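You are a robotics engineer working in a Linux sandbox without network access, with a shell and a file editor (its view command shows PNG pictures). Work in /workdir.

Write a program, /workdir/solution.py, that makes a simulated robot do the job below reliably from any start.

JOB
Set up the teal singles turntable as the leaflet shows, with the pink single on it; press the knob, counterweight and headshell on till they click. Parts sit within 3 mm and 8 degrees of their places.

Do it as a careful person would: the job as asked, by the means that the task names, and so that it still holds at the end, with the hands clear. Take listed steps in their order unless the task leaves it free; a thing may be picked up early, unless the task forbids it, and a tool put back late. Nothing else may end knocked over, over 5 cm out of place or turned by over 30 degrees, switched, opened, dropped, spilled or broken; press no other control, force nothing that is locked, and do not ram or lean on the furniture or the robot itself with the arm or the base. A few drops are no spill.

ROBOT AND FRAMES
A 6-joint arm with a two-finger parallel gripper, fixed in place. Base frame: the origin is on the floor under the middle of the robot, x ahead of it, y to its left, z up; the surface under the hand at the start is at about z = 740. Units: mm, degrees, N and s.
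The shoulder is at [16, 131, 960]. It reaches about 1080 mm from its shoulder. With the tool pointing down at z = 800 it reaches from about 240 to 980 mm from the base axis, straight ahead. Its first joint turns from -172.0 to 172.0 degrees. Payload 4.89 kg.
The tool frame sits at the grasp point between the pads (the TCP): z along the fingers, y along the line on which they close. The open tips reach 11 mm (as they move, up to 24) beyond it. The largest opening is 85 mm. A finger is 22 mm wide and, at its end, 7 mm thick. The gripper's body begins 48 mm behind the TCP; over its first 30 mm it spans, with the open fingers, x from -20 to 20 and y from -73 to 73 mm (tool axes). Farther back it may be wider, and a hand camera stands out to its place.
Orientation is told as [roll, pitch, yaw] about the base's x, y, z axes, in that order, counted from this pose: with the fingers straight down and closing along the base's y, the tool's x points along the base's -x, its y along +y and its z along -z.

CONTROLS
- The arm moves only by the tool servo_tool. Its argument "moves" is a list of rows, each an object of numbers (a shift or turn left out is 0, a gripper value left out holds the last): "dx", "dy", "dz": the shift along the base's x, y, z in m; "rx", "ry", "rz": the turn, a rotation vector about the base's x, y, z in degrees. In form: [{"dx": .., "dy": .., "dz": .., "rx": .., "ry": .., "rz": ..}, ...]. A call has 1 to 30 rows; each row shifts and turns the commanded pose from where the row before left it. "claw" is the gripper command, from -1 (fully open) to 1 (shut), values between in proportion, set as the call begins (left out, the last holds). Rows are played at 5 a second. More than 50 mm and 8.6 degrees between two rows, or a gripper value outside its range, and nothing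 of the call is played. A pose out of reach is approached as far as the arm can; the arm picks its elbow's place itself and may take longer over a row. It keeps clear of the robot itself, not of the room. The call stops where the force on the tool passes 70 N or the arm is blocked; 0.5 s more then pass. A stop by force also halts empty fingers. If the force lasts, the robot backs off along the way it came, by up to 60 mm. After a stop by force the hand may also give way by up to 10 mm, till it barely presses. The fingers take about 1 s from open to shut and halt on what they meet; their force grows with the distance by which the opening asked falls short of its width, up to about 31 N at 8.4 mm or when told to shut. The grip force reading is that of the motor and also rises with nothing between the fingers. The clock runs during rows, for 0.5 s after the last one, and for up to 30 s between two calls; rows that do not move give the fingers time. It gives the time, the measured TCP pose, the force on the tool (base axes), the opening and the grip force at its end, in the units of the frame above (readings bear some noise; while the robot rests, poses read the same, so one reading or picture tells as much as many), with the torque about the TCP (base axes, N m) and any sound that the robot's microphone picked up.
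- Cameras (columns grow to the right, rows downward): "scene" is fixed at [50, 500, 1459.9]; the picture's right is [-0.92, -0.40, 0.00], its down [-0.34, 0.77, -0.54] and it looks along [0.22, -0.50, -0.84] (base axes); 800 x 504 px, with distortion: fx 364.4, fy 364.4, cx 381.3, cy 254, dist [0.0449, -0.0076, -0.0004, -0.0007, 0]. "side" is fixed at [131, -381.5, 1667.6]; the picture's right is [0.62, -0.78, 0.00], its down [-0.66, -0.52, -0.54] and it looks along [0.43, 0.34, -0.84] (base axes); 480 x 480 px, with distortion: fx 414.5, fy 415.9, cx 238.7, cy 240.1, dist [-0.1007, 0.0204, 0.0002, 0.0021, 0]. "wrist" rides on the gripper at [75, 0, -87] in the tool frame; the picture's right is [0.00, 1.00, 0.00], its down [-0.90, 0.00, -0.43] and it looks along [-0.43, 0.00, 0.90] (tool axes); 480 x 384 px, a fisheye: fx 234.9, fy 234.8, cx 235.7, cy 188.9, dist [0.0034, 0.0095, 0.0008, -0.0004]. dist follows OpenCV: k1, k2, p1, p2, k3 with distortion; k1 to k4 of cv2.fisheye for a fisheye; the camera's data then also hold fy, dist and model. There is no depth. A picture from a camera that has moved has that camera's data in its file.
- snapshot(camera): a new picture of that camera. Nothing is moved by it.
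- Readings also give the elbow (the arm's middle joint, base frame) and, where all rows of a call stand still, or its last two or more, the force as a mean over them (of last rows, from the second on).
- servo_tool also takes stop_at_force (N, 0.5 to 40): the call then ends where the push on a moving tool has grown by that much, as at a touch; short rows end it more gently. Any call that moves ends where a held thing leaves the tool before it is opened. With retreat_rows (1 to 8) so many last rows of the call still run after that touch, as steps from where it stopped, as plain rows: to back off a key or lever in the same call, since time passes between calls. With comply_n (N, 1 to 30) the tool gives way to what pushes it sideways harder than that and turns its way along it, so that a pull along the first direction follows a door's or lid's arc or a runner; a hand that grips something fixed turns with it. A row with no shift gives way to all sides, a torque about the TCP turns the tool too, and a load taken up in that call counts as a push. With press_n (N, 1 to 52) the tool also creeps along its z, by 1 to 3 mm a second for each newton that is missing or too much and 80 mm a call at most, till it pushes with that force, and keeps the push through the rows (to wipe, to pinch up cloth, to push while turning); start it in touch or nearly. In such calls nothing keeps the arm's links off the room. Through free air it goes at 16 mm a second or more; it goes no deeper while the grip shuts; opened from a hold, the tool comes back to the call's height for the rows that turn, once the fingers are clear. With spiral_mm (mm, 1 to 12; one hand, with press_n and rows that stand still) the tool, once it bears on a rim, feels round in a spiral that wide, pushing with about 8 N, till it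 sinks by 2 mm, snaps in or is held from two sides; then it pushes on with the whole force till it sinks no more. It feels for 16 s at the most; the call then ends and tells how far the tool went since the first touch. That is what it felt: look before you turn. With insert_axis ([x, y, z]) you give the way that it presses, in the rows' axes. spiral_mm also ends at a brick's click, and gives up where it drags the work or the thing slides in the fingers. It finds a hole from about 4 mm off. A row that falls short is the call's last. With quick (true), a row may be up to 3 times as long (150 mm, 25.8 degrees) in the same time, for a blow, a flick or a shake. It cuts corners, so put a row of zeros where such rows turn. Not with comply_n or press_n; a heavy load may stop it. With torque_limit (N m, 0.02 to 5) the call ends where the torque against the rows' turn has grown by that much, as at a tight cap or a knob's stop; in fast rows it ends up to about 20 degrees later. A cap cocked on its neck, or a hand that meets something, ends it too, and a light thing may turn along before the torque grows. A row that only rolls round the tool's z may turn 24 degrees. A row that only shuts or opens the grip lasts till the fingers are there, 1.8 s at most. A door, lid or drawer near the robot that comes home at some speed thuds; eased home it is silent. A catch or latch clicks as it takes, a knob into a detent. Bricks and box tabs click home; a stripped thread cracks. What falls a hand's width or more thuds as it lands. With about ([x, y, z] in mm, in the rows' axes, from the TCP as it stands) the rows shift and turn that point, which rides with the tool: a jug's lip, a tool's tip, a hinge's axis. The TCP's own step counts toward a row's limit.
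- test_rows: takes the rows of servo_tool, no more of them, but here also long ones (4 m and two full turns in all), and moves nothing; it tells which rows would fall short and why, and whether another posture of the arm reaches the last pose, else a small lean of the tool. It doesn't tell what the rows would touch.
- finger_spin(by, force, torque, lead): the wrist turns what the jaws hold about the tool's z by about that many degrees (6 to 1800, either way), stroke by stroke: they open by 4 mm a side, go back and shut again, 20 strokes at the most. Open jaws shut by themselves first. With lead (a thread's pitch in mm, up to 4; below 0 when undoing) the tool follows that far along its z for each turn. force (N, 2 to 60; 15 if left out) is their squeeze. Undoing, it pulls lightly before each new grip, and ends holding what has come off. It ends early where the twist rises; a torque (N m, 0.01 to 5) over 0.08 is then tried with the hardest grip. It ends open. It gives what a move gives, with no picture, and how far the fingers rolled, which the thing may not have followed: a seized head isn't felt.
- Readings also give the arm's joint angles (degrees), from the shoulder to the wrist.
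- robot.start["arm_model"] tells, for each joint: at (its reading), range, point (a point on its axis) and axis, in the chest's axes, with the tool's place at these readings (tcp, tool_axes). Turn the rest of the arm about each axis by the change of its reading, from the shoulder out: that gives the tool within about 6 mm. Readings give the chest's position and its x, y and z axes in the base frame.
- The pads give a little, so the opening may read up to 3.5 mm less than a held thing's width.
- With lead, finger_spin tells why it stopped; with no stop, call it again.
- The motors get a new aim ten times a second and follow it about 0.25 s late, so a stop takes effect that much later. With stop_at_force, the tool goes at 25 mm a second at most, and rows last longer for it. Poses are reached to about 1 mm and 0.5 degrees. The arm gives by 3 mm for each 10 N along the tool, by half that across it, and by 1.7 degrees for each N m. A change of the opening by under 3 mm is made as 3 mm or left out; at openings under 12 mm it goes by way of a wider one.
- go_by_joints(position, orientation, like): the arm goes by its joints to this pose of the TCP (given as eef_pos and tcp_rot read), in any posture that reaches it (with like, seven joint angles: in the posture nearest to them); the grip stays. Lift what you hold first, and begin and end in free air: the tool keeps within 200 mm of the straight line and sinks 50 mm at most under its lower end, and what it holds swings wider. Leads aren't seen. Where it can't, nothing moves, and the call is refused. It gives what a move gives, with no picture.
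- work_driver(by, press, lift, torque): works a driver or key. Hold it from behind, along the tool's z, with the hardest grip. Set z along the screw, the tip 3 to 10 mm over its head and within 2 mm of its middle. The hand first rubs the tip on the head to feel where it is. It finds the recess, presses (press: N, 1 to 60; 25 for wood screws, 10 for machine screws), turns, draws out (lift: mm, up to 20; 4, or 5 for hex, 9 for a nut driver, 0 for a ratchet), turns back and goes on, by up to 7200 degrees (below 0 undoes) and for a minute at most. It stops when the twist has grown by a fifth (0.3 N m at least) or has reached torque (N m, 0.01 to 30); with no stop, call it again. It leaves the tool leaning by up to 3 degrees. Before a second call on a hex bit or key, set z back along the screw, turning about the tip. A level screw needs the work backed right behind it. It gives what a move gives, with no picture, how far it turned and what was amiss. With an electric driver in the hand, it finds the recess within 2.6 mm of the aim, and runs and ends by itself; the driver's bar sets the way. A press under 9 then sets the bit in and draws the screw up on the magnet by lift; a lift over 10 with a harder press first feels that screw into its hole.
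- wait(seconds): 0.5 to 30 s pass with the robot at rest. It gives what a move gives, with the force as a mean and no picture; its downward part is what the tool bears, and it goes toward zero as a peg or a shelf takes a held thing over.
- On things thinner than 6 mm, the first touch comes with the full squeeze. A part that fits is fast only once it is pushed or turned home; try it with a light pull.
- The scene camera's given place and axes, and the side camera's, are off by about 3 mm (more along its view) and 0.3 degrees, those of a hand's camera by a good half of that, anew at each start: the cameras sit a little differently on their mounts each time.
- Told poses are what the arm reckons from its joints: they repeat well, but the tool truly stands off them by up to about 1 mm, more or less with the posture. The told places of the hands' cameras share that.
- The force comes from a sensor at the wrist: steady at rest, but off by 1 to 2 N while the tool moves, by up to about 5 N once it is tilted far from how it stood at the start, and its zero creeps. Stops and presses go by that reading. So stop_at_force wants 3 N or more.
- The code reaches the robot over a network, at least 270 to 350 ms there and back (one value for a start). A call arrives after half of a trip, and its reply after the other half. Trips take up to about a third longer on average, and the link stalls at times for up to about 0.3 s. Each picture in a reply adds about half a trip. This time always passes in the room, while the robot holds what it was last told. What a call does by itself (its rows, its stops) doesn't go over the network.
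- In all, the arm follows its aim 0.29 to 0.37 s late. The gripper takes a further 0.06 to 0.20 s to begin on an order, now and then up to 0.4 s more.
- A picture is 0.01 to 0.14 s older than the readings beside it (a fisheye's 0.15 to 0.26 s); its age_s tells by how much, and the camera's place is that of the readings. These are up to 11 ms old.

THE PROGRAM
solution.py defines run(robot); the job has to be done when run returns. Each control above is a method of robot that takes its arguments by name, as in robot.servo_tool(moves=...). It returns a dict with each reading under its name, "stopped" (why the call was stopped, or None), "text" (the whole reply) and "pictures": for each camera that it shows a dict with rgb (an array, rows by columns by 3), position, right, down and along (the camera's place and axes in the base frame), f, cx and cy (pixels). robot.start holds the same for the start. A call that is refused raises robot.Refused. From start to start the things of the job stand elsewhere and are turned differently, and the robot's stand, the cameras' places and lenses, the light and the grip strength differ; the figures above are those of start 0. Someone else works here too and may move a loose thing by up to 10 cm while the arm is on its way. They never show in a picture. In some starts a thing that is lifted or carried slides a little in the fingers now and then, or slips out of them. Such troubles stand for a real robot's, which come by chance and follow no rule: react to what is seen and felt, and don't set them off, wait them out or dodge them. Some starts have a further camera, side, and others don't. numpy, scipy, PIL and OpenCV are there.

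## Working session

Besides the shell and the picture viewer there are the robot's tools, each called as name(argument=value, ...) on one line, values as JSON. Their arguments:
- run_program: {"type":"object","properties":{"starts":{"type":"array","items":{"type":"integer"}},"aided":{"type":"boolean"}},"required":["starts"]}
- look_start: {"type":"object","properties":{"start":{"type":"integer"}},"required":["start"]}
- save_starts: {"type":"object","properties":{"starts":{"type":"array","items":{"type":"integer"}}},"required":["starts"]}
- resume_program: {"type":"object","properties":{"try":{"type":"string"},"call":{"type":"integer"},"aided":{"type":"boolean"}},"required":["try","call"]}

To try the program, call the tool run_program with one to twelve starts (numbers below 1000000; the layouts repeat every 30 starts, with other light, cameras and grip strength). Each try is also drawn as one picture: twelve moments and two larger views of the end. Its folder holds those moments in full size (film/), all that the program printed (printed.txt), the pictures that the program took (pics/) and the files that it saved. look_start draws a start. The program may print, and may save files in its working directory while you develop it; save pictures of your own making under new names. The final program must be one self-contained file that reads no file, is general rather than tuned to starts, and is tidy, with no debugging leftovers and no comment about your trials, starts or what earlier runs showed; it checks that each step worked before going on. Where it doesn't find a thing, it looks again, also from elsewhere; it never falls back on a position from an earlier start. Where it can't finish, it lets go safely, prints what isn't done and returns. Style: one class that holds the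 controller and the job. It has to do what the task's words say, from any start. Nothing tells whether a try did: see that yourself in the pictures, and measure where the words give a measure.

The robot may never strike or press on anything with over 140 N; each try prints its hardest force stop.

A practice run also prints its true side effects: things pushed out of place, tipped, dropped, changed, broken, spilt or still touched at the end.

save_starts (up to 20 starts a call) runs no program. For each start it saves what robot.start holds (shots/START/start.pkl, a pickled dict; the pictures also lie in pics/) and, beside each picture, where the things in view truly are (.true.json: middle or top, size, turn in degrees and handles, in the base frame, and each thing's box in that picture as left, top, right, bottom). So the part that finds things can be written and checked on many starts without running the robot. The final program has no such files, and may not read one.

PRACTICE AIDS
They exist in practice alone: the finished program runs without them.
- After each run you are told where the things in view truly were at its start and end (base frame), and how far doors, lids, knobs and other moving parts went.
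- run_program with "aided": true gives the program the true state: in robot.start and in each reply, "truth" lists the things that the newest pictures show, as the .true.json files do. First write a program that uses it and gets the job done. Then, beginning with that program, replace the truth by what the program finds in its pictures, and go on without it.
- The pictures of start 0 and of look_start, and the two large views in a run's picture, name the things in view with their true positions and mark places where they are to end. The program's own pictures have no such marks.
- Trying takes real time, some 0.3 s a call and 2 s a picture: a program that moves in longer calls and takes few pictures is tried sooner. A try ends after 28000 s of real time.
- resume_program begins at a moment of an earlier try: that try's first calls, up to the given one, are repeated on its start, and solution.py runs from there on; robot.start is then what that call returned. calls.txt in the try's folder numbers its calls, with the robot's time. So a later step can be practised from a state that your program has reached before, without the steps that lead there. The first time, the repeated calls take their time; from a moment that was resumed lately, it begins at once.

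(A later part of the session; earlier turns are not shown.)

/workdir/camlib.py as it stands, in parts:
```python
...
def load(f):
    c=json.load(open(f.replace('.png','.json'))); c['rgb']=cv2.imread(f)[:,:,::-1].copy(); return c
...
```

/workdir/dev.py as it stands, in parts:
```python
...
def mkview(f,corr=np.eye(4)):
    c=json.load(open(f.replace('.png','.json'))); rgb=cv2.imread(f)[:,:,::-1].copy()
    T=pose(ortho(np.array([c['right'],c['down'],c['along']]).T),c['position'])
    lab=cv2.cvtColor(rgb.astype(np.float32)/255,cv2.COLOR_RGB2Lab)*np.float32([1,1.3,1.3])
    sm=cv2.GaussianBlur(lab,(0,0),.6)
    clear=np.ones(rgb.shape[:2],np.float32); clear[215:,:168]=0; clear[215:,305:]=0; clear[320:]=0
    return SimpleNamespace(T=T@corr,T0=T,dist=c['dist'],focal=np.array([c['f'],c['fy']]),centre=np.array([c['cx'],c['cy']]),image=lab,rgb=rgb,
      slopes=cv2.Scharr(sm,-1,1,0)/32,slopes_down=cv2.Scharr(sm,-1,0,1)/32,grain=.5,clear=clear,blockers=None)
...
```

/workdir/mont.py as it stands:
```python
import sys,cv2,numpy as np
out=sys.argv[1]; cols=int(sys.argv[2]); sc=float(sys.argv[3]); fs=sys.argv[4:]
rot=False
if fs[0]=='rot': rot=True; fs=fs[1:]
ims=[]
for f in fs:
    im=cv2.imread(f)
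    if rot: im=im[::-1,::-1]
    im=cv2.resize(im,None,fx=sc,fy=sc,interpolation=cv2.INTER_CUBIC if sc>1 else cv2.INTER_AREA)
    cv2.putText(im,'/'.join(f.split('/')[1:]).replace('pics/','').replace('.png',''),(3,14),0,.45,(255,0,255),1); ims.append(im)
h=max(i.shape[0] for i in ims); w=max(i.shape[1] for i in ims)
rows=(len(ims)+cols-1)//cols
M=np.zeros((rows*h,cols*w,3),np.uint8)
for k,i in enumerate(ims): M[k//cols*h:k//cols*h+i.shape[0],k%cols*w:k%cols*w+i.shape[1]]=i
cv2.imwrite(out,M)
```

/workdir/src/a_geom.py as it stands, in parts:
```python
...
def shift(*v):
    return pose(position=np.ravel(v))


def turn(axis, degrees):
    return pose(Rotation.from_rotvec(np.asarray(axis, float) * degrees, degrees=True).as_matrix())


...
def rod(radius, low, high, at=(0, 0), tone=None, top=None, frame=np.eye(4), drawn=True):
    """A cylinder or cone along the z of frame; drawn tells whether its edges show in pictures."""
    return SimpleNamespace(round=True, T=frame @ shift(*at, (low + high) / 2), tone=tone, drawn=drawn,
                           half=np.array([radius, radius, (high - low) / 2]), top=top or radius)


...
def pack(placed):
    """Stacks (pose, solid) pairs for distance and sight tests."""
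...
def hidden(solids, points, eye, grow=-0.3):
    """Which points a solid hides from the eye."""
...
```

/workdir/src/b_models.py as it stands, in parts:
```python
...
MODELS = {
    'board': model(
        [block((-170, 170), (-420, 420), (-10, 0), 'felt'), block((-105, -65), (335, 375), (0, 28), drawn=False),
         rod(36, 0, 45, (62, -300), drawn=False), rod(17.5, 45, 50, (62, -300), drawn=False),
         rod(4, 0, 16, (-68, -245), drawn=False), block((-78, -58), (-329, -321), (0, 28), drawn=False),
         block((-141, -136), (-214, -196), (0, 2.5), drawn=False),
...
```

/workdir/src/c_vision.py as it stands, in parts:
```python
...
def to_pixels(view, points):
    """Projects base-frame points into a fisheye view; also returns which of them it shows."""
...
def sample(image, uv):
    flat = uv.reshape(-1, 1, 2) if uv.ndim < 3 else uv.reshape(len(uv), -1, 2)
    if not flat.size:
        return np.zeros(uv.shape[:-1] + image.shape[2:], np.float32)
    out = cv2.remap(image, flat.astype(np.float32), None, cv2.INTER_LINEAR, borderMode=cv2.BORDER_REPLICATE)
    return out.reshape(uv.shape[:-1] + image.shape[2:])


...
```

run_program(starts=[32,35,40,41,46,49,52,55,57,59], aided=true)

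```text
start 32: the program ran to its end; ended at 108 s after 66 calls; force stops 0; side effects: none; picture: runs/008_start32/film.png
truly, at the start (base frame, mm): singles turntable middle [840.0, 50.0, 794.0], turned -90.0 degrees; spindle hub middle [775.0, 405.0, 782.0], turned -90.0 degrees; drive wheel middle [719.0, 322.0, 755.0], turned -175.0 degrees; small platter middle [920.0, 335.0, 758.0], turned -82.0 degrees; centre adapter middle [747.0, 246.0, 756.0], turned -112.0 degrees; pink vinyl single middle [922.0, -250.0, 796.0], turned -90.0 degrees; short tonearm middle [730.0, -393.0, 759.0], turned 15.0 degrees; red headshell middle [730.0, -254.0, 758.0], turned -10.0 degrees; tonearm counterweight middle [732.0, -155.0, 763.0], turned 0.0 degrees; cream speed knob middle [677.0, -185.0, 748.0], turned 140.0 degrees
truly, at the end (base frame, mm): singles turntable middle [840.0, 50.0, 794.0], turned -90.0 degrees; spindle hub middle [775.0, 405.0, 782.0], turned -90.0 degrees; drive wheel middle [719.0, 322.0, 755.0], turned -175.0 degrees; small platter middle [920.0, 335.0, 758.0], turned -82.0 degrees; centre adapter middle [747.0, 246.0, 756.0], turned -112.0 degrees; pink vinyl single middle [922.0, -250.0, 796.0], turned -90.0 degrees; short tonearm middle [730.0, -393.0, 759.0], turned 15.0 degrees; red headshell middle [730.0, -254.0, 758.0], turned -10.0 degrees; tonearm counterweight middle [732.0, -155.0, 763.0], turned 0.0 degrees; cream speed knob middle [677.0, -185.0, 748.0], turned 140.0 degrees; beige felt board middle [860.0, 50.0, 770.0], turned -90.0 degrees; turntable leaflet middle [1161.0, 49.0, 873.0], turned -89.0 degrees; lilac t-shirt middle [968.0, 707.0, 784.0], its own corners (two of the hem, then the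 upper outer ends) [[1062.0, 715.0, 743.0], [958.0, 688.0, 742.0], [1049.0, 836.0, 752.0], [1037.0, 648.0, 741.0]], the middle of its top edge [858.0, 739.0, 744.0], 12% lying open
off (1.5316081219781483, 0.3817603542308675)
off (1.6709803383806112, 0.32745784630812724)
off (1.8254618976133687, 0.20021623563805369)
33 107.9

start 35: the program ran to its end; ended at 109 s after 66 calls; force stops 0; side effects: none; picture: runs/008_start35/film.png
truly, at the start (base frame, mm): singles turntable middle [742.0, 24.0, 794.0], turned -98.0 degrees; spindle hub middle [622.0, 495.0, 763.0], turned 4.0 degrees; drive wheel middle [544.0, 414.0, 755.0], turned -34.0 degrees; small platter middle [770.0, 335.0, 758.0], turned -82.0 degrees; centre adapter middle [529.0, 66.0, 753.0], turned -43.0 degrees; pink vinyl single middle [772.0, -250.0, 796.0], turned -90.0 degrees; short tonearm middle [652.0, -300.0, 762.0], turned 156.0 degrees; red headshell middle [580.0, -254.0, 758.0], turned -10.0 degrees; tonearm counterweight middle [582.0, -155.0, 763.0], turned 0.0 degrees; cream speed knob middle [515.0, -184.0, 748.0], turned -120.0 degrees; beige felt board middle [710.0, 50.0, 770.0], turned -90.0 degrees
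truly, at the end (base frame, mm): singles turntable middle [742.0, 24.0, 794.0], turned -98.0 degrees; spindle hub middle [622.0, 495.0, 763.0], turned 4.0 degrees; drive wheel middle [544.0, 414.0, 755.0], turned -34.0 degrees; small platter middle [770.0, 335.0, 758.0], turned -82.0 degrees; centre adapter middle [529.0, 66.0, 753.0], turned -43.0 degrees; pink vinyl single middle [772.0, -250.0, 796.0], turned -90.0 degrees; short tonearm middle [652.0, -300.0, 762.0], turned 156.0 degrees; red headshell middle [580.0, -254.0, 758.0], turned -10.0 degrees; tonearm counterweight middle [582.0, -155.0, 763.0], turned 0.0 degrees; cream speed knob middle [515.0, -184.0, 748.0], turned -120.0 degrees; beige felt board middle [710.0, 50.0, 770.0], turned -90.0 degrees; lilac t-shirt middle [818.0, 708.0, 784.0], its own corners (two of the hem, then the upper outer ends) [[912.0, 716.0, 743.0], [807.0, 689.0, 742.0], [898.0, 837.0, 752.0], [887.0, 648.0, 741.0]], the middle of its top edge [708.0, 740.0, 744.0], 12% lying open; turntable leaflet middle [1012.0, -50.0, 873.0], turned -89.0 degrees
off (1.579286163572074, 0.3086622570945463)
33 108.7

start 40: the program ran to its end; ended at 112 s after 66 calls; force stops 0; side effects: none; picture: runs/008_start40/film.png
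truly, at the start (base frame, mm): singles turntable middle [770.0, -13.0, 794.0], turned 102.0 degrees; spindle hub middle [675.0, 355.0, 782.0], turned -90.0 degrees; drive wheel middle [643.0, 419.0, 755.0], turned -46.0 degrees; small platter middle [820.0, 285.0, 758.0], turned -82.0 degrees; centre adapter middle [601.0, 182.0, 756.0], turned -169.0 degrees; pink vinyl single middle [822.0, -300.0, 796.0], turned -90.0 degrees; short tonearm middle [683.0, -455.0, 749.0], turned -17.0 degrees; red headshell middle [630.0, -304.0, 758.0], turned -10.0 degrees; tonearm counterweight middle [632.0, -205.0, 763.0], turned 0.0 degrees; cream speed knob middle [581.0, -378.0, 753.0], turned 52.0 degrees
truly, at the end (base frame, mm): singles turntable middle [770.0, -13.0, 794.0], turned 102.0 degrees; spindle hub middle [675.0, 355.0, 782.0], turned -90.0 degrees; drive wheel middle [643.0, 419.0, 755.0], turned -46.0 degrees; small platter middle [820.0, 285.0, 758.0], turned -82.0 degrees; centre adapter middle [601.0, 182.0, 756.0], turned -169.0 degrees; pink vinyl single middle [822.0, -300.0, 796.0], turned -90.0 degrees; short tonearm middle [683.0, -455.0, 749.0], turned -17.0 degrees; red headshell middle [630.0, -304.0, 758.0], turned -10.0 degrees; tonearm counterweight middle [632.0, -205.0, 763.0], turned 0.0 degrees; cream speed knob middle [581.0, -378.0, 753.0], turned 52.0 degrees; beige felt board middle [760.0, 0.0, 770.0], turned -90.0 degrees; turntable leaflet middle [1066.0, -46.0, 873.0], turned -90.0 degrees; lilac t-shirt middle [868.0, 658.0, 784.0], its own corners (two of the hem, then the upper outer ends) [[962.0, 666.0, 743.0], [857.0, 639.0, 742.0], [948.0, 787.0, 752.0], [937.0, 598.0, 741.0]], the middle of its top edge [758.0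, 690.0, 744.0], 12% lying open
off (1.956355104743308, 0.4270489332146514)
off (1.7267095616931574, 0.3114344120981258)
off (1.7850046560296862, 0.33639322397197546)
off (1.5472356691833742, 0.17384664154721513)
off (1.5687141252554129, 0.40423022555689886)
33 110.9

start 41: the program ran to its end; ended at 107 s after 66 calls; force stops 0; side effects: none; picture: runs/008_start41/film.png
truly, at the start (base frame, mm): singles turntable middle [640.0, -50.0, 794.0], turned -90.0 degrees; spindle hub middle [586.0, 354.0, 771.0], turned -16.0 degrees; drive wheel middle [513.0, 305.0, 755.0], turned 26.0 degrees; small platter middle [720.0, 235.0, 758.0], turned -82.0 degrees; centre adapter middle [535.0, 150.0, 756.0], turned -16.0 degrees; pink vinyl single middle [722.0, -350.0, 796.0], turned -90.0 degrees; short tonearm middle [580.0, -341.0, 764.0], turned 171.0 degrees; red headshell middle [530.0, -354.0, 758.0], turned -10.0 degrees; tonearm counterweight middle [532.0, -255.0, 763.0], turned 0.0 degrees; cream speed knob middle [465.0, -282.0, 748.0], turned -93.0 degrees
truly, at the end (base frame, mm): singles turntable middle [640.0, -50.0, 794.0], turned -90.0 degrees; spindle hub middle [586.0, 354.0, 771.0], turned -16.0 degrees; drive wheel middle [513.0, 305.0, 755.0], turned 26.0 degrees; small platter middle [720.0, 235.0, 758.0], turned -82.0 degrees; centre adapter middle [535.0, 150.0, 756.0], turned -16.0 degrees; pink vinyl single middle [722.0, -350.0, 796.0], turned -90.0 degrees; short tonearm middle [580.0, -341.0, 764.0], turned 171.0 degrees; red headshell middle [530.0, -354.0, 758.0], turned -10.0 degrees; tonearm counterweight middle [532.0, -255.0, 763.0], turned 0.0 degrees; cream speed knob middle [465.0, -282.0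, 748.0], turned -93.0 degrees; beige felt board middle [660.0, -50.0, 770.0], turned -90.0 degrees; turntable leaflet middle [958.0, -37.0, 873.0], turned -92.0 degrees; lilac t-shirt middle [768.0, 608.0, 784.0], its own corners (two of the hem, then the upper outer ends) [[862.0, 616.0, 743.0], [757.0, 589.0, 742.0], [849.0, 737.0, 752.0], [837.0, 548.0, 741.0]], the middle of its top edge [658.0, 640.0, 744.0], 12% lying open
off (1.5466274257496107, 0.24212511296194647)
off (1.7253146588953714, 0.5119233565726997)
33 106.8

start 46: the program ran to its end; ended at 110 s after 66 calls; force stops 0; side effects: none; picture: runs/008_start46/film.png
truly, at the start (base frame, mm): singles turntable middle [698.0, -79.0, 794.0], turned 90.0 degrees; spindle hub middle [625.0, 305.0, 782.0], turned -90.0 degrees; drive wheel middle [543.0, 340.0, 755.0], turned -64.0 degrees; small platter middle [770.0, 235.0, 758.0], turned -82.0 degrees; centre adapter middle [543.0, -45.0, 756.0], turned 65.0 degrees; pink vinyl single middle [772.0, -350.0, 796.0], turned -90.0 degrees; short tonearm middle [513.0, -332.0, 749.0], turned -85.0 degrees; red headshell middle [580.0, -354.0, 758.0], turned -10.0 degrees; tonearm counterweight middle [582.0, -255.0, 763.0], turned 0.0 degrees; cream speed knob middle [552.0, -484.0, 748.0], turned -83.0 degrees
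truly, at the end (base frame, mm): singles turntable middle [698.0, -79.0, 794.0], turned 90.0 degrees; spindle hub middle [625.0, 305.0, 782.0], turned -90.0 degrees; drive wheel middle [543.0, 340.0, 755.0], turned -64.0 degrees; small platter middle [770.0, 235.0, 758.0], turned -82.0 degrees; centre adapter middle [543.0, -45.0, 756.0], turned 65.0 degrees; pink vinyl single middle [772.0, -350.0, 796.0], turned -90.0 degrees; short tonearm middle [513.0, -332.0, 749.0], turned -85.0 degrees; red headshell middle [580.0, -354.0, 758.0], turned -10.0 degrees; tonearm counterweight middle [582.0, -255.0, 763.0], turned 0.0 degrees; cream speed knob middle [552.0, -484.0, 748.0], turned -83.0 degrees; beige felt board middle [710.0, -50.0, 770.0], turned -90.0 degrees; turntable leaflet middle [1010.0, 11.0, 873.0], turned -90.0 degrees; lilac t-shirt middle [818.0, 607.0, 784.0], its own corners (two of the hem, then the upper outer ends) [[912.0, 615.0, 743.0], [808.0, 588.0, 742.0], [899.0, 736.0, 752.0], [887.0, 548.0, 741.0]], the middle of its top edge [708.0, 639.0, 744.0], 12% lying open
off (1.5148215914042833, 0.1851296279968473)
off (1.6638812811885793, 0.18503860500963248)
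off (1.5182711320254993, 0.2136856139707403)
33 109.0

start 49: the program ran to its end; ended at 107 s after 66 calls; force stops 0; side effects: none; picture: runs/008_start49/film.png
truly, at the start (base frame, mm): singles turntable middle [813.0, 114.0, 794.0], turned -93.0 degrees; spindle hub middle [725.0, 455.0, 782.0], turned -90.0 degrees; drive wheel middle [635.0, 439.0, 753.0], turned -133.0 degrees; small platter middle [870.0, 385.0, 758.0], turned -82.0 degrees; centre adapter middle [722.0, 328.0, 756.0], turned 71.0 degrees; pink vinyl single middle [872.0, -200.0, 796.0], turned -90.0 degrees; short tonearm middle [742.0, -187.0, 770.0], turned 0.0 degrees; red headshell middle [680.0, -204.0, 758.0], turned -10.0 degrees; tonearm counterweight middle [682.0, -105.0, 763.0], turned 0.0 degrees; cream speed knob middle [629.0, -223.0, 753.0], turned 150.0 degrees
truly, at the end (base frame, mm): singles turntable middle [813.0, 114.0, 794.0], turned -93.0 degrees; spindle hub middle [725.0, 455.0, 782.0], turned -90.0 degrees; drive wheel middle [635.0, 439.0, 753.0], turned -133.0 degrees; small platter middle [870.0, 385.0, 758.0], turned -82.0 degrees; centre adapter middle [722.0, 328.0, 756.0], turned 71.0 degrees; pink vinyl single middle [872.0, -200.0, 796.0], turned -90.0 degrees; short tonearm middle [742.0, -187.0, 770.0], turned 0.0 degrees; red headshell middle [680.0, -204.0, 758.0], turned -10.0 degrees; tonearm counterweight middle [682.0, -105.0, 763.0], turned 0.0 degrees; cream speed knob middle [629.0, -223.0, 753.0], turned 150.0 degrees; beige felt board middle [810.0, 100.0, 770.0], turned -90.0 degrees; lilac t-shirt middle [918.0, 758.0, 784.0], its own corners (two of the hem, then the upper outer ends) [[1012.0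, 766.0, 743.0], [907.0, 739.0, 742.0], [998.0, 887.0, 752.0], [987.0, 698.0, 741.0]], the middle of its top edge [808.0, 790.0, 744.0], 12% lying open; turntable leaflet middle [1098.0, 111.0, 873.0], turned -89.0 degrees
off (1.6202639440501734, 0.28202761556251793)
off (1.9440275857466807, 0.21718354637587362)
33 106.1

start 52: the program ran to its end; ended at 108 s after 66 calls; force stops 0; side effects: none; picture: runs/008_start52/film.png
truly, at the start (base frame, mm): singles turntable middle [731.0, 26.0, 794.0], turned -99.0 degrees; spindle hub middle [624.0, 425.0, 768.0], turned -172.0 degrees; drive wheel middle [615.0, 280.0, 755.0], turned -90.0 degrees; small platter middle [770.0, 285.0, 758.0], turned -82.0 degrees; centre adapter middle [551.0, 234.0, 756.0], turned 48.0 degrees; pink vinyl single middle [772.0, -300.0, 796.0], turned -90.0 degrees; short tonearm middle [686.0, -474.0, 752.0], turned 42.0 degrees; red headshell middle [580.0, -304.0, 758.0], turned -10.0 degrees; tonearm counterweight middle [582.0, -205.0, 763.0], turned 0.0 degrees; cream speed knob middle [579.0, -247.0, 758.0], turned -21.0 degrees
truly, at the end (base frame, mm): singles turntable middle [731.0, 26.0, 794.0], turned -99.0 degrees; spindle hub middle [624.0, 425.0, 768.0], turned -172.0 degrees; drive wheel middle [615.0, 280.0, 755.0], turned -90.0 degrees; small platter middle [770.0, 285.0, 758.0], turned -82.0 degrees; centre adapter middle [551.0, 234.0, 756.0], turned 48.0 degrees; pink vinyl single middle [772.0, -300.0, 796.0], turned -90.0 degrees; short tonearm middle [686.0, -474.0, 752.0], turned 42.0 degrees; red headshell middle [580.0, -304.0, 758.0], turned -10.0 degrees; tonearm counterweight middle [582.0, -205.0, 763.0],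 turned 0.0 degrees; cream speed knob middle [579.0, -247.0, 758.0], turned -21.0 degrees; beige felt board middle [710.0, 0.0, 770.0], turned -90.0 degrees; turntable leaflet middle [995.0, -14.0, 873.0], turned -91.0 degrees; lilac t-shirt middle [818.0, 657.0, 784.0], its own corners (two of the hem, then the upper outer ends) [[912.0, 665.0, 743.0], [808.0, 638.0, 742.0], [899.0, 786.0, 752.0], [887.0, 598.0, 741.0]], the middle of its top edge [708.0, 689.0, 744.0], 12% lying open
off (1.8740157341909358, 0.2256829916983313)
off (1.6187980287333439, 0.34557110397874596)
off (1.8821038862894763, 0.37142471121138076)
33 107.4

start 55: the program ran to its end; ended at 112 s after 66 calls; force stops 0; side effects: none; picture: runs/008_start55/film.png
truly, at the start (base frame, mm): singles turntable middle [790.0, 50.0, 794.0], turned -90.0 degrees; spindle hub middle [728.0, 452.0, 771.0], turned 15.0 degrees; drive wheel middle [659.0, 391.0, 755.0], turned -67.0 degrees; small platter middle [870.0, 335.0, 758.0], turned -82.0 degrees; centre adapter middle [635.0, 224.0, 755.0], turned 136.0 degrees; pink vinyl single middle [872.0, -250.0, 796.0], turned -90.0 degrees; short tonearm middle [626.0, -411.0, 752.0], turned 4.0 degrees; red headshell middle [680.0, -254.0, 758.0], turned -10.0 degrees; tonearm counterweight middle [682.0, -155.0, 763.0], turned 0.0 degrees; cream speed knob middle [631.0, -266.0, 753.0], turned 11.0 degrees
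truly, at the end (base frame, mm): singles turntable middle [790.0, 50.0, 794.0], turned -90.0 degrees; spindle hub middle [728.0, 452.0, 771.0], turned 15.0 degrees; drive wheel middle [659.0, 391.0, 755.0], turned -67.0 degrees; small platter middle [870.0, 335.0, 758.0], turned -82.0 degrees; centre adapter middle [635.0, 224.0, 755.0], turned 136.0 degrees; pink vinyl single middle [872.0, -250.0, 796.0], turned -90.0 degrees; short tonearm middle [626.0, -411.0, 752.0], turned 4.0 degrees; red headshell middle [680.0, -254.0, 758.0], turned -10.0 degrees; tonearm counterweight middle [682.0, -155.0, 763.0], turned 0.0 degrees; cream speed knob middle [631.0, -266.0, 753.0], turned 11.0 degrees; beige felt board middle [810.0, 50.0, 770.0], turned -90.0 degrees; lilac t-shirt middle [918.0, 707.0, 784.0], its own corners (two of the hem, then the upper outer ends) [[1012.0, 715.0, 743.0], [908.0, 688.0, 742.0], [999.0, 836.0, 752.0], [987.0, 648.0, 741.0]], the middle of its top edge [808.0, 739.0, 744.0], 12% lying open; turntable leaflet middle [1111.0, -24.0, 873.0], turned -89.0 degrees
off (1.825615356534339, 0.2527224268428685)
off (1.8849238142939047, 0.3317760077091072)
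33 111.7

start 57: the program ran to its end; ended at 115 s after 66 calls; force stops 0; side effects: none; picture: runs/008_start57/film.png
truly, at the start (base frame, mm): singles turntable middle [703.0, 45.0, 794.0], turned 151.0 degrees; spindle hub middle [625.0, 405.0, 782.0], turned -90.0 degrees; drive wheel middle [550.0, 435.0, 755.0], turned 24.0 degrees; small platter middle [770.0, 335.0, 758.0], turned -82.0 degrees; centre adapter middle [528.0, 274.0, 753.0], turned 99.0 degrees; pink vinyl single middle [772.0, -250.0, 796.0], turned -90.0 degrees; short tonearm middle [647.0, -209.0, 762.0], turned 176.0 degrees; red headshell middle [580.0, -254.0, 758.0], turned -10.0 degrees; tonearm counterweight middle [582.0, -155.0, 763.0], turned 0.0 degrees; cream speed knob middle [518.0, -269.0, 748.0], turned 39.0 degrees; beige felt board middle [710.0, 50.0, 770.0], turned -90.0 degrees
truly, at the end (base frame, mm): singles turntable middle [703.0, 45.0, 794.0], turned 151.0 degrees; spindle hub middle [625.0, 405.0, 782.0], turned -90.0 degrees; drive wheel middle [550.0, 435.0, 755.0], turned 24.0 degrees; small platter middle [770.0, 335.0, 758.0], turned -82.0 degrees; centre adapter middle [528.0, 274.0, 753.0], turned 99.0 degrees; pink vinyl single middle [772.0, -250.0, 796.0], turned -90.0 degrees; short tonearm middle [647.0, -209.0, 762.0], turned 176.0 degrees; red headshell middle [580.0, -254.0, 758.0], turned -10.0 degrees; tonearm counterweight middle [582.0, -155.0, 763.0], turned 0.0 degrees; cream speed knob middle [518.0, -269.0, 748.0], turned 39.0 degrees; beige felt board middle [710.0, 50.0, 770.0], turned -90.0 degrees; turntable leaflet middle [1003.0, 61.0, 873.0], turned -88.0 degrees; lilac t-shirt middle [818.0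, 708.0, 784.0], its own corners (two of the hem, then the upper outer ends) [[912.0, 716.0, 743.0], [807.0, 689.0, 742.0], [898.0, 837.0, 752.0], [887.0, 648.0, 741.0]], the middle of its top edge [708.0, 740.0, 744.0], 12% lying open
off (2.1876513920071567, 0.1906014099143688)
off (1.5454486402611025, 0.22966744442573986)
off (1.6120287689762844, 0.2370891043693166)
off (1.6952159253395884, 0.10894713399631316)
33 113.8

start 59: the program ran to its end; ended at 112 s after 66 calls; force stops 0; side effects: none; picture: runs/008_start59/film.png
truly, at the start (base frame, mm): singles turntable middle [685.0, -50.0, 794.0], turned -90.0 degrees; spindle hub middle [632.0, 367.0, 778.0], turned -11.0 degrees; drive wheel middle [558.0, 224.0, 755.0], turned 179.0 degrees; small platter middle [768.0, 234.0, 758.0], turned -82.0 degrees; centre adapter middle [578.0, 147.0, 756.0], turned -150.0 degrees; pink vinyl single middle [765.0, -351.0, 796.0], turned -90.0 degrees; short tonearm middle [635.0, -337.0, 770.0], turned 0.0 degrees; red headshell middle [572.0, -353.0, 758.0], turned -10.0 degrees; tonearm counterweight middle [575.0, -254.0, 763.0], turned 0.0 degrees; cream speed knob middle [517.0, -360.0, 751.0], turned 90.0 degrees
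truly, at the end (base frame, mm): singles turntable middle [685.0, -50.0, 794.0], turned -90.0 degrees; spindle hub middle [632.0, 367.0, 778.0], turned -11.0 degrees; drive wheel middle [558.0, 224.0, 755.0], turned 179.0 degrees; small platter middle [768.0, 234.0, 758.0], turned -82.0 degrees; centre adapter middle [578.0, 147.0, 756.0], turned -150.0 degrees; pink vinyl single middle [765.0, -351.0, 796.0], turned -90.0 degrees; short tonearm middle [635.0, -337.0, 770.0], turned 0.0 degrees; red headshell middle [572.0, -353.0, 758.0], turned -10.0 degrees; tonearm counterweight middle [575.0, -254.0, 763.0], turned 0.0 degrees; cream speed knob middle [517.0, -360.0, 751.0], turned 90.0 degrees; beige felt board middle [705.0, -50.0, 770.0], turned -90.0 degrees; turntable leaflet middle [1016.0, 40.0, 873.0], turned -90.0 degrees; lilac t-shirt middle [818.0, 607.0, 784.0], its own corners (two of the hem, then the upper outer ends) [[912.0, 615.0, 743.0], [808.0, 588.0, 742.0], [899.0, 736.0, 752.0], [887.0, 548.0, 741.0]], the middle of its top edge [708.0, 639.0, 744.0], 12% lying open
off (1.6339337967975174, 0.39734906992203234)
off (1.9084667017646504, 0.3909346780588263)
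off (1.7277417450727934, 0.09418632017164694)
33 111.2
```

```bash
cd /workdir; python3 mont.py v/a.png 3 1 rot $(ls runs/007_start24/pics/*wrist.png | sed -n 2,7p) $(ls runs/007_start12/pics/*wrist.png | sed -n 2,7p)
```

```text
(no output)
```

View /workdir/v/a.png

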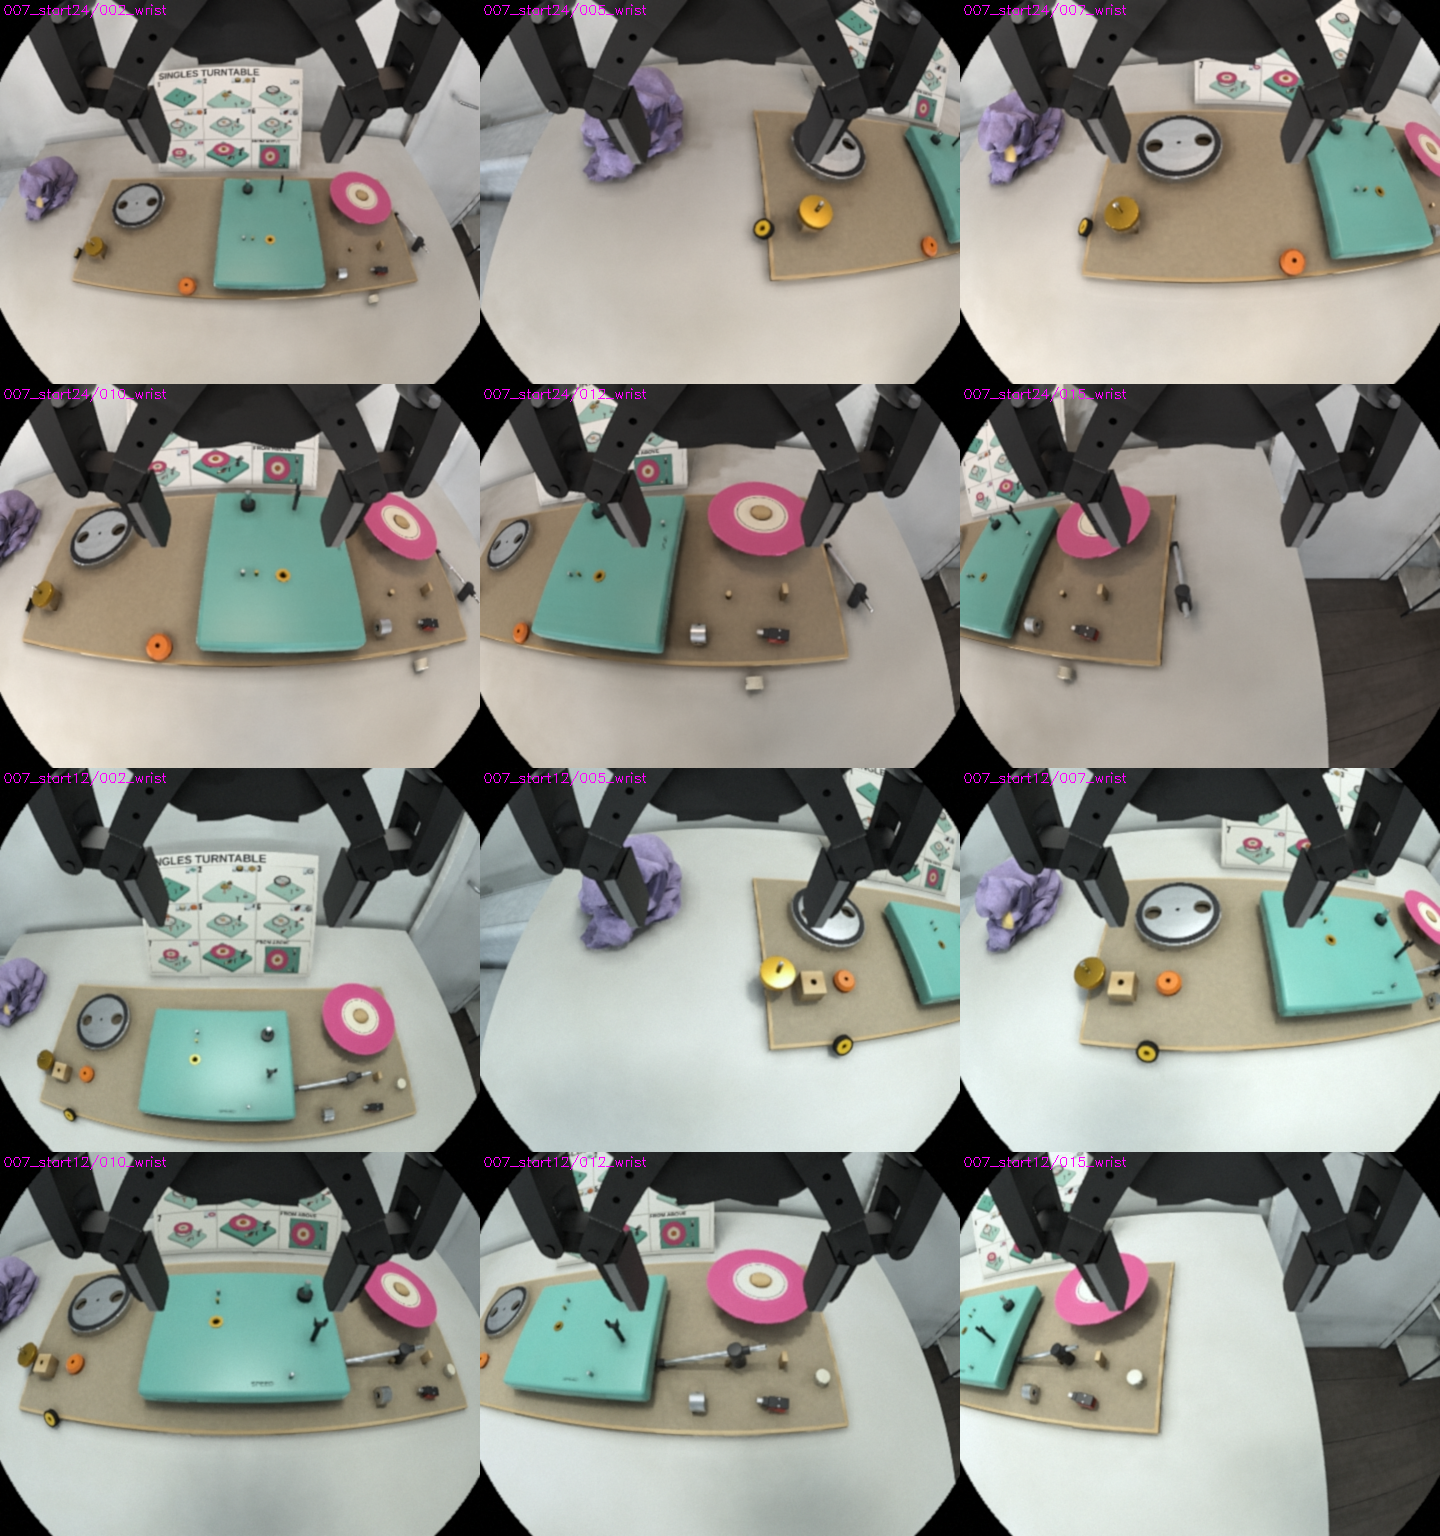

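```bash
cd /workdir; cat > data.py <<'E'
from dev import *
NAMES={'singles turntable':'base','spindle hub':'hub','drive wheel':'wheel','small platter':'platter','centre adapter':'adapter','pink vinyl single':'single','short tonearm':'tonearm','red headshell':'headshell','tonearm counterweight':'weight','cream speed knob':'knob'}
RUNS=sorted(glob.glob('/workdir/runs/00[78]_*'))
def loadrun(d):
    log=pickle.load(open(d+'/log.pkl','rb')); F=sorted(glob.glob(d+'/pics/*wrist.png'))[1:]
    assert len(F)==len(log)
    for l,f in zip(log,F): l['file']=f; l['tag']=NAMES.get(l['tag'],l['tag']); l['truth']={NAMES.get(k,k):v for k,v in l['truth'].items()}
    return log
E
cat > t4.py <<'E'
from data import *
np.set_printoptions(linewidth=200,suppress=True)
for d in RUNS:
    log=loadrun(d); tr=log[-1]['truth']; b=np.array(tr['platter']['centre'])-[60,285,8]
    gx,gy=np.meshgrid(np.arange(-160,160,5),np.arange(-410,410,5)); P=np.c_[gx.ravel(),gy.ravel(),0*gx.ravel()]+b
    gx,gy=np.meshgrid(np.arange(-330,-200,5),np.arange(-410,410,5)); Q=np.c_[gx.ravel(),gy.ravel(),0*gx.ravel()-10]+b
    obst=pack([(shift(*tr['base']['centre'][:2],790)@turn(Z,tr['base']['yaw']),MODELS['base'].solids[0]),(shift(*tr['platter']['centre']),rod(80,-8,8)),(shift(*tr['single']['centre']),rod(95,-40,2))])
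    fe=[];ta=[]
    for l in log:
        v=mkview(l['file']); o=[]
        for A in (P,Q):
            uv,ok=to_pixels(v,A); ok&=(sample(v.clear,uv)>.5)&~hidden(obst,A,v.T[:3,3])
            o.append(np.median(sample(v.rgb,uv[ok]),0) if ok.sum()>50 else np.full(3,np.nan))
        fe.append(o[0]);ta.append(o[1])
    fe=np.array(fe);ta=np.array(ta); lc=lambda x:np.log(x[:,[0,2]]/x[:,1:2])
    print(d[-7:],'felt G',np.nanpercentile(fe[:,1],[0,50,100]),'chr',np.nanmean(lc(fe),0).round(3),np.nanstd(lc(fe),0).round(3),'table',np.nanpercentile(ta[:,1],[0,50,100]),np.nanmean(lc(ta),0).round(3),np.nanstd(lc(ta),0).round(3),'diff',(np.nanmean(lc(fe),0)-np.nanmean(lc(ta),0)).round(3),np.nanmedian(fe[:,1]/ta[:,1]).round(2))
E
python3 t4.py
```

```text
_start1 felt G [104. 138. 159.] chr [ 0.09  -0.178] [0.007 0.008] table [150.5 198.  226. ] [-0.002 -0.034] [0.006 0.009] diff [ 0.092 -0.144] 0.71
start12 felt G [136. 159. 188.] chr [ 0.047 -0.173] [0.006 0.007] table [174.  218.5 255. ] [-0.044 -0.021] [0.012 0.01 ] diff [ 0.091 -0.151] 0.73
start15 felt G [120. 145. 176.] chr [ 0.052 -0.132] [0.008 0.011] table [166. 211. 252.] [-0.034  0.007] [0.008 0.007] diff [ 0.086 -0.139] 0.7
start24 felt G [ 99. 119. 146.] chr [ 0.142 -0.205] [0.009 0.008] table [151. 178. 229.] [ 0.035 -0.053] [0.008 0.01 ] diff [ 0.107 -0.152] 0.64
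_start6 felt G [ 94.  115.5 137. ] chr [ 0.162 -0.197] [0.008 0.012] table [151. 181. 219.] [ 0.051 -0.045] [0.007 0.008] diff [ 0.111 -0.152] 0.64
_start8 felt G [140. 164. 188.] chr [ 0.06 -0.14] [0.006 0.006] table [190.  238.5 255. ] [-0.022 -0.002] [0.012 0.008] diff [ 0.082 -0.138] 0.69
start32 felt G [120. 148. 162.] chr [ 0.072 -0.128] [0.006 0.005] table [187. 216. 243.] [-0.013 -0.001] [0.005 0.005] diff [ 0.085 -0.127] 0.68
start35 felt G [131. 170. 214.] chr [ 0.058 -0.144] [0.005 0.01 ] table [188. 247. 255.] [-0.022 -0.001] [0.015 0.006] diff [ 0.08  -0.143] 0.71
start40 felt G [108. 131. 149.] chr [ 0.086 -0.167] [0.006 0.007] table [153. 192. 226.] [-0.004 -0.018] [0.006 0.008] diff [ 0.09  -0.149] 0.67
start41 felt G [116. 141. 170.] chr [ 0.095 -0.177] [0.005 0.005] table [178. 227. 254.] [ 0.004 -0.027] [0.003 0.008] diff [ 0.09 -0.15] 0.63
start46 felt G [113. 133. 169.] chr [ 0.089 -0.216] [0.008 0.007] table [155.5 195.  252. ] [-0.008 -0.062] [0.006 0.006] diff [ 0.097 -0.155] 0.68
start49 felt G [127. 149. 177.] chr [ 0.058 -0.147] [0.009 0.01 ] table [174. 234. 255.] [-0.025 -0.017] [0.008 0.009] diff [ 0.084 -0.131] 0.66
start52 felt G [121. 142. 155.] chr [ 0.036 -0.145] [0.004 0.007] table [170.  205.5 244. ] [-0.058  0.008] [0.008 0.009] diff [ 0.094 -0.153] 0.69
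start55 felt G [138. 155. 182.] chr [ 0.01  -0.163] [0.004 0.006] table [188. 228. 255.] [-0.069 -0.014] [0.014 0.009] diff [ 0.079 -0.148] 0.69
start57 felt G [122. 138. 173.] chr [ 0.084 -0.17 ] [0.007 0.009] table [177. 208. 246.] [-0.015 -0.018] [0.01 0.01] diff [ 0.099 -0.153] 0.67
start59 felt G [109. 132. 151.] chr [ 0.08 -0.16] [0.007 0.008] table [180. 201. 240.] [-0.013 -0.012] [0.003 0.005] diff [ 0.092 -0.148] 0.66
```

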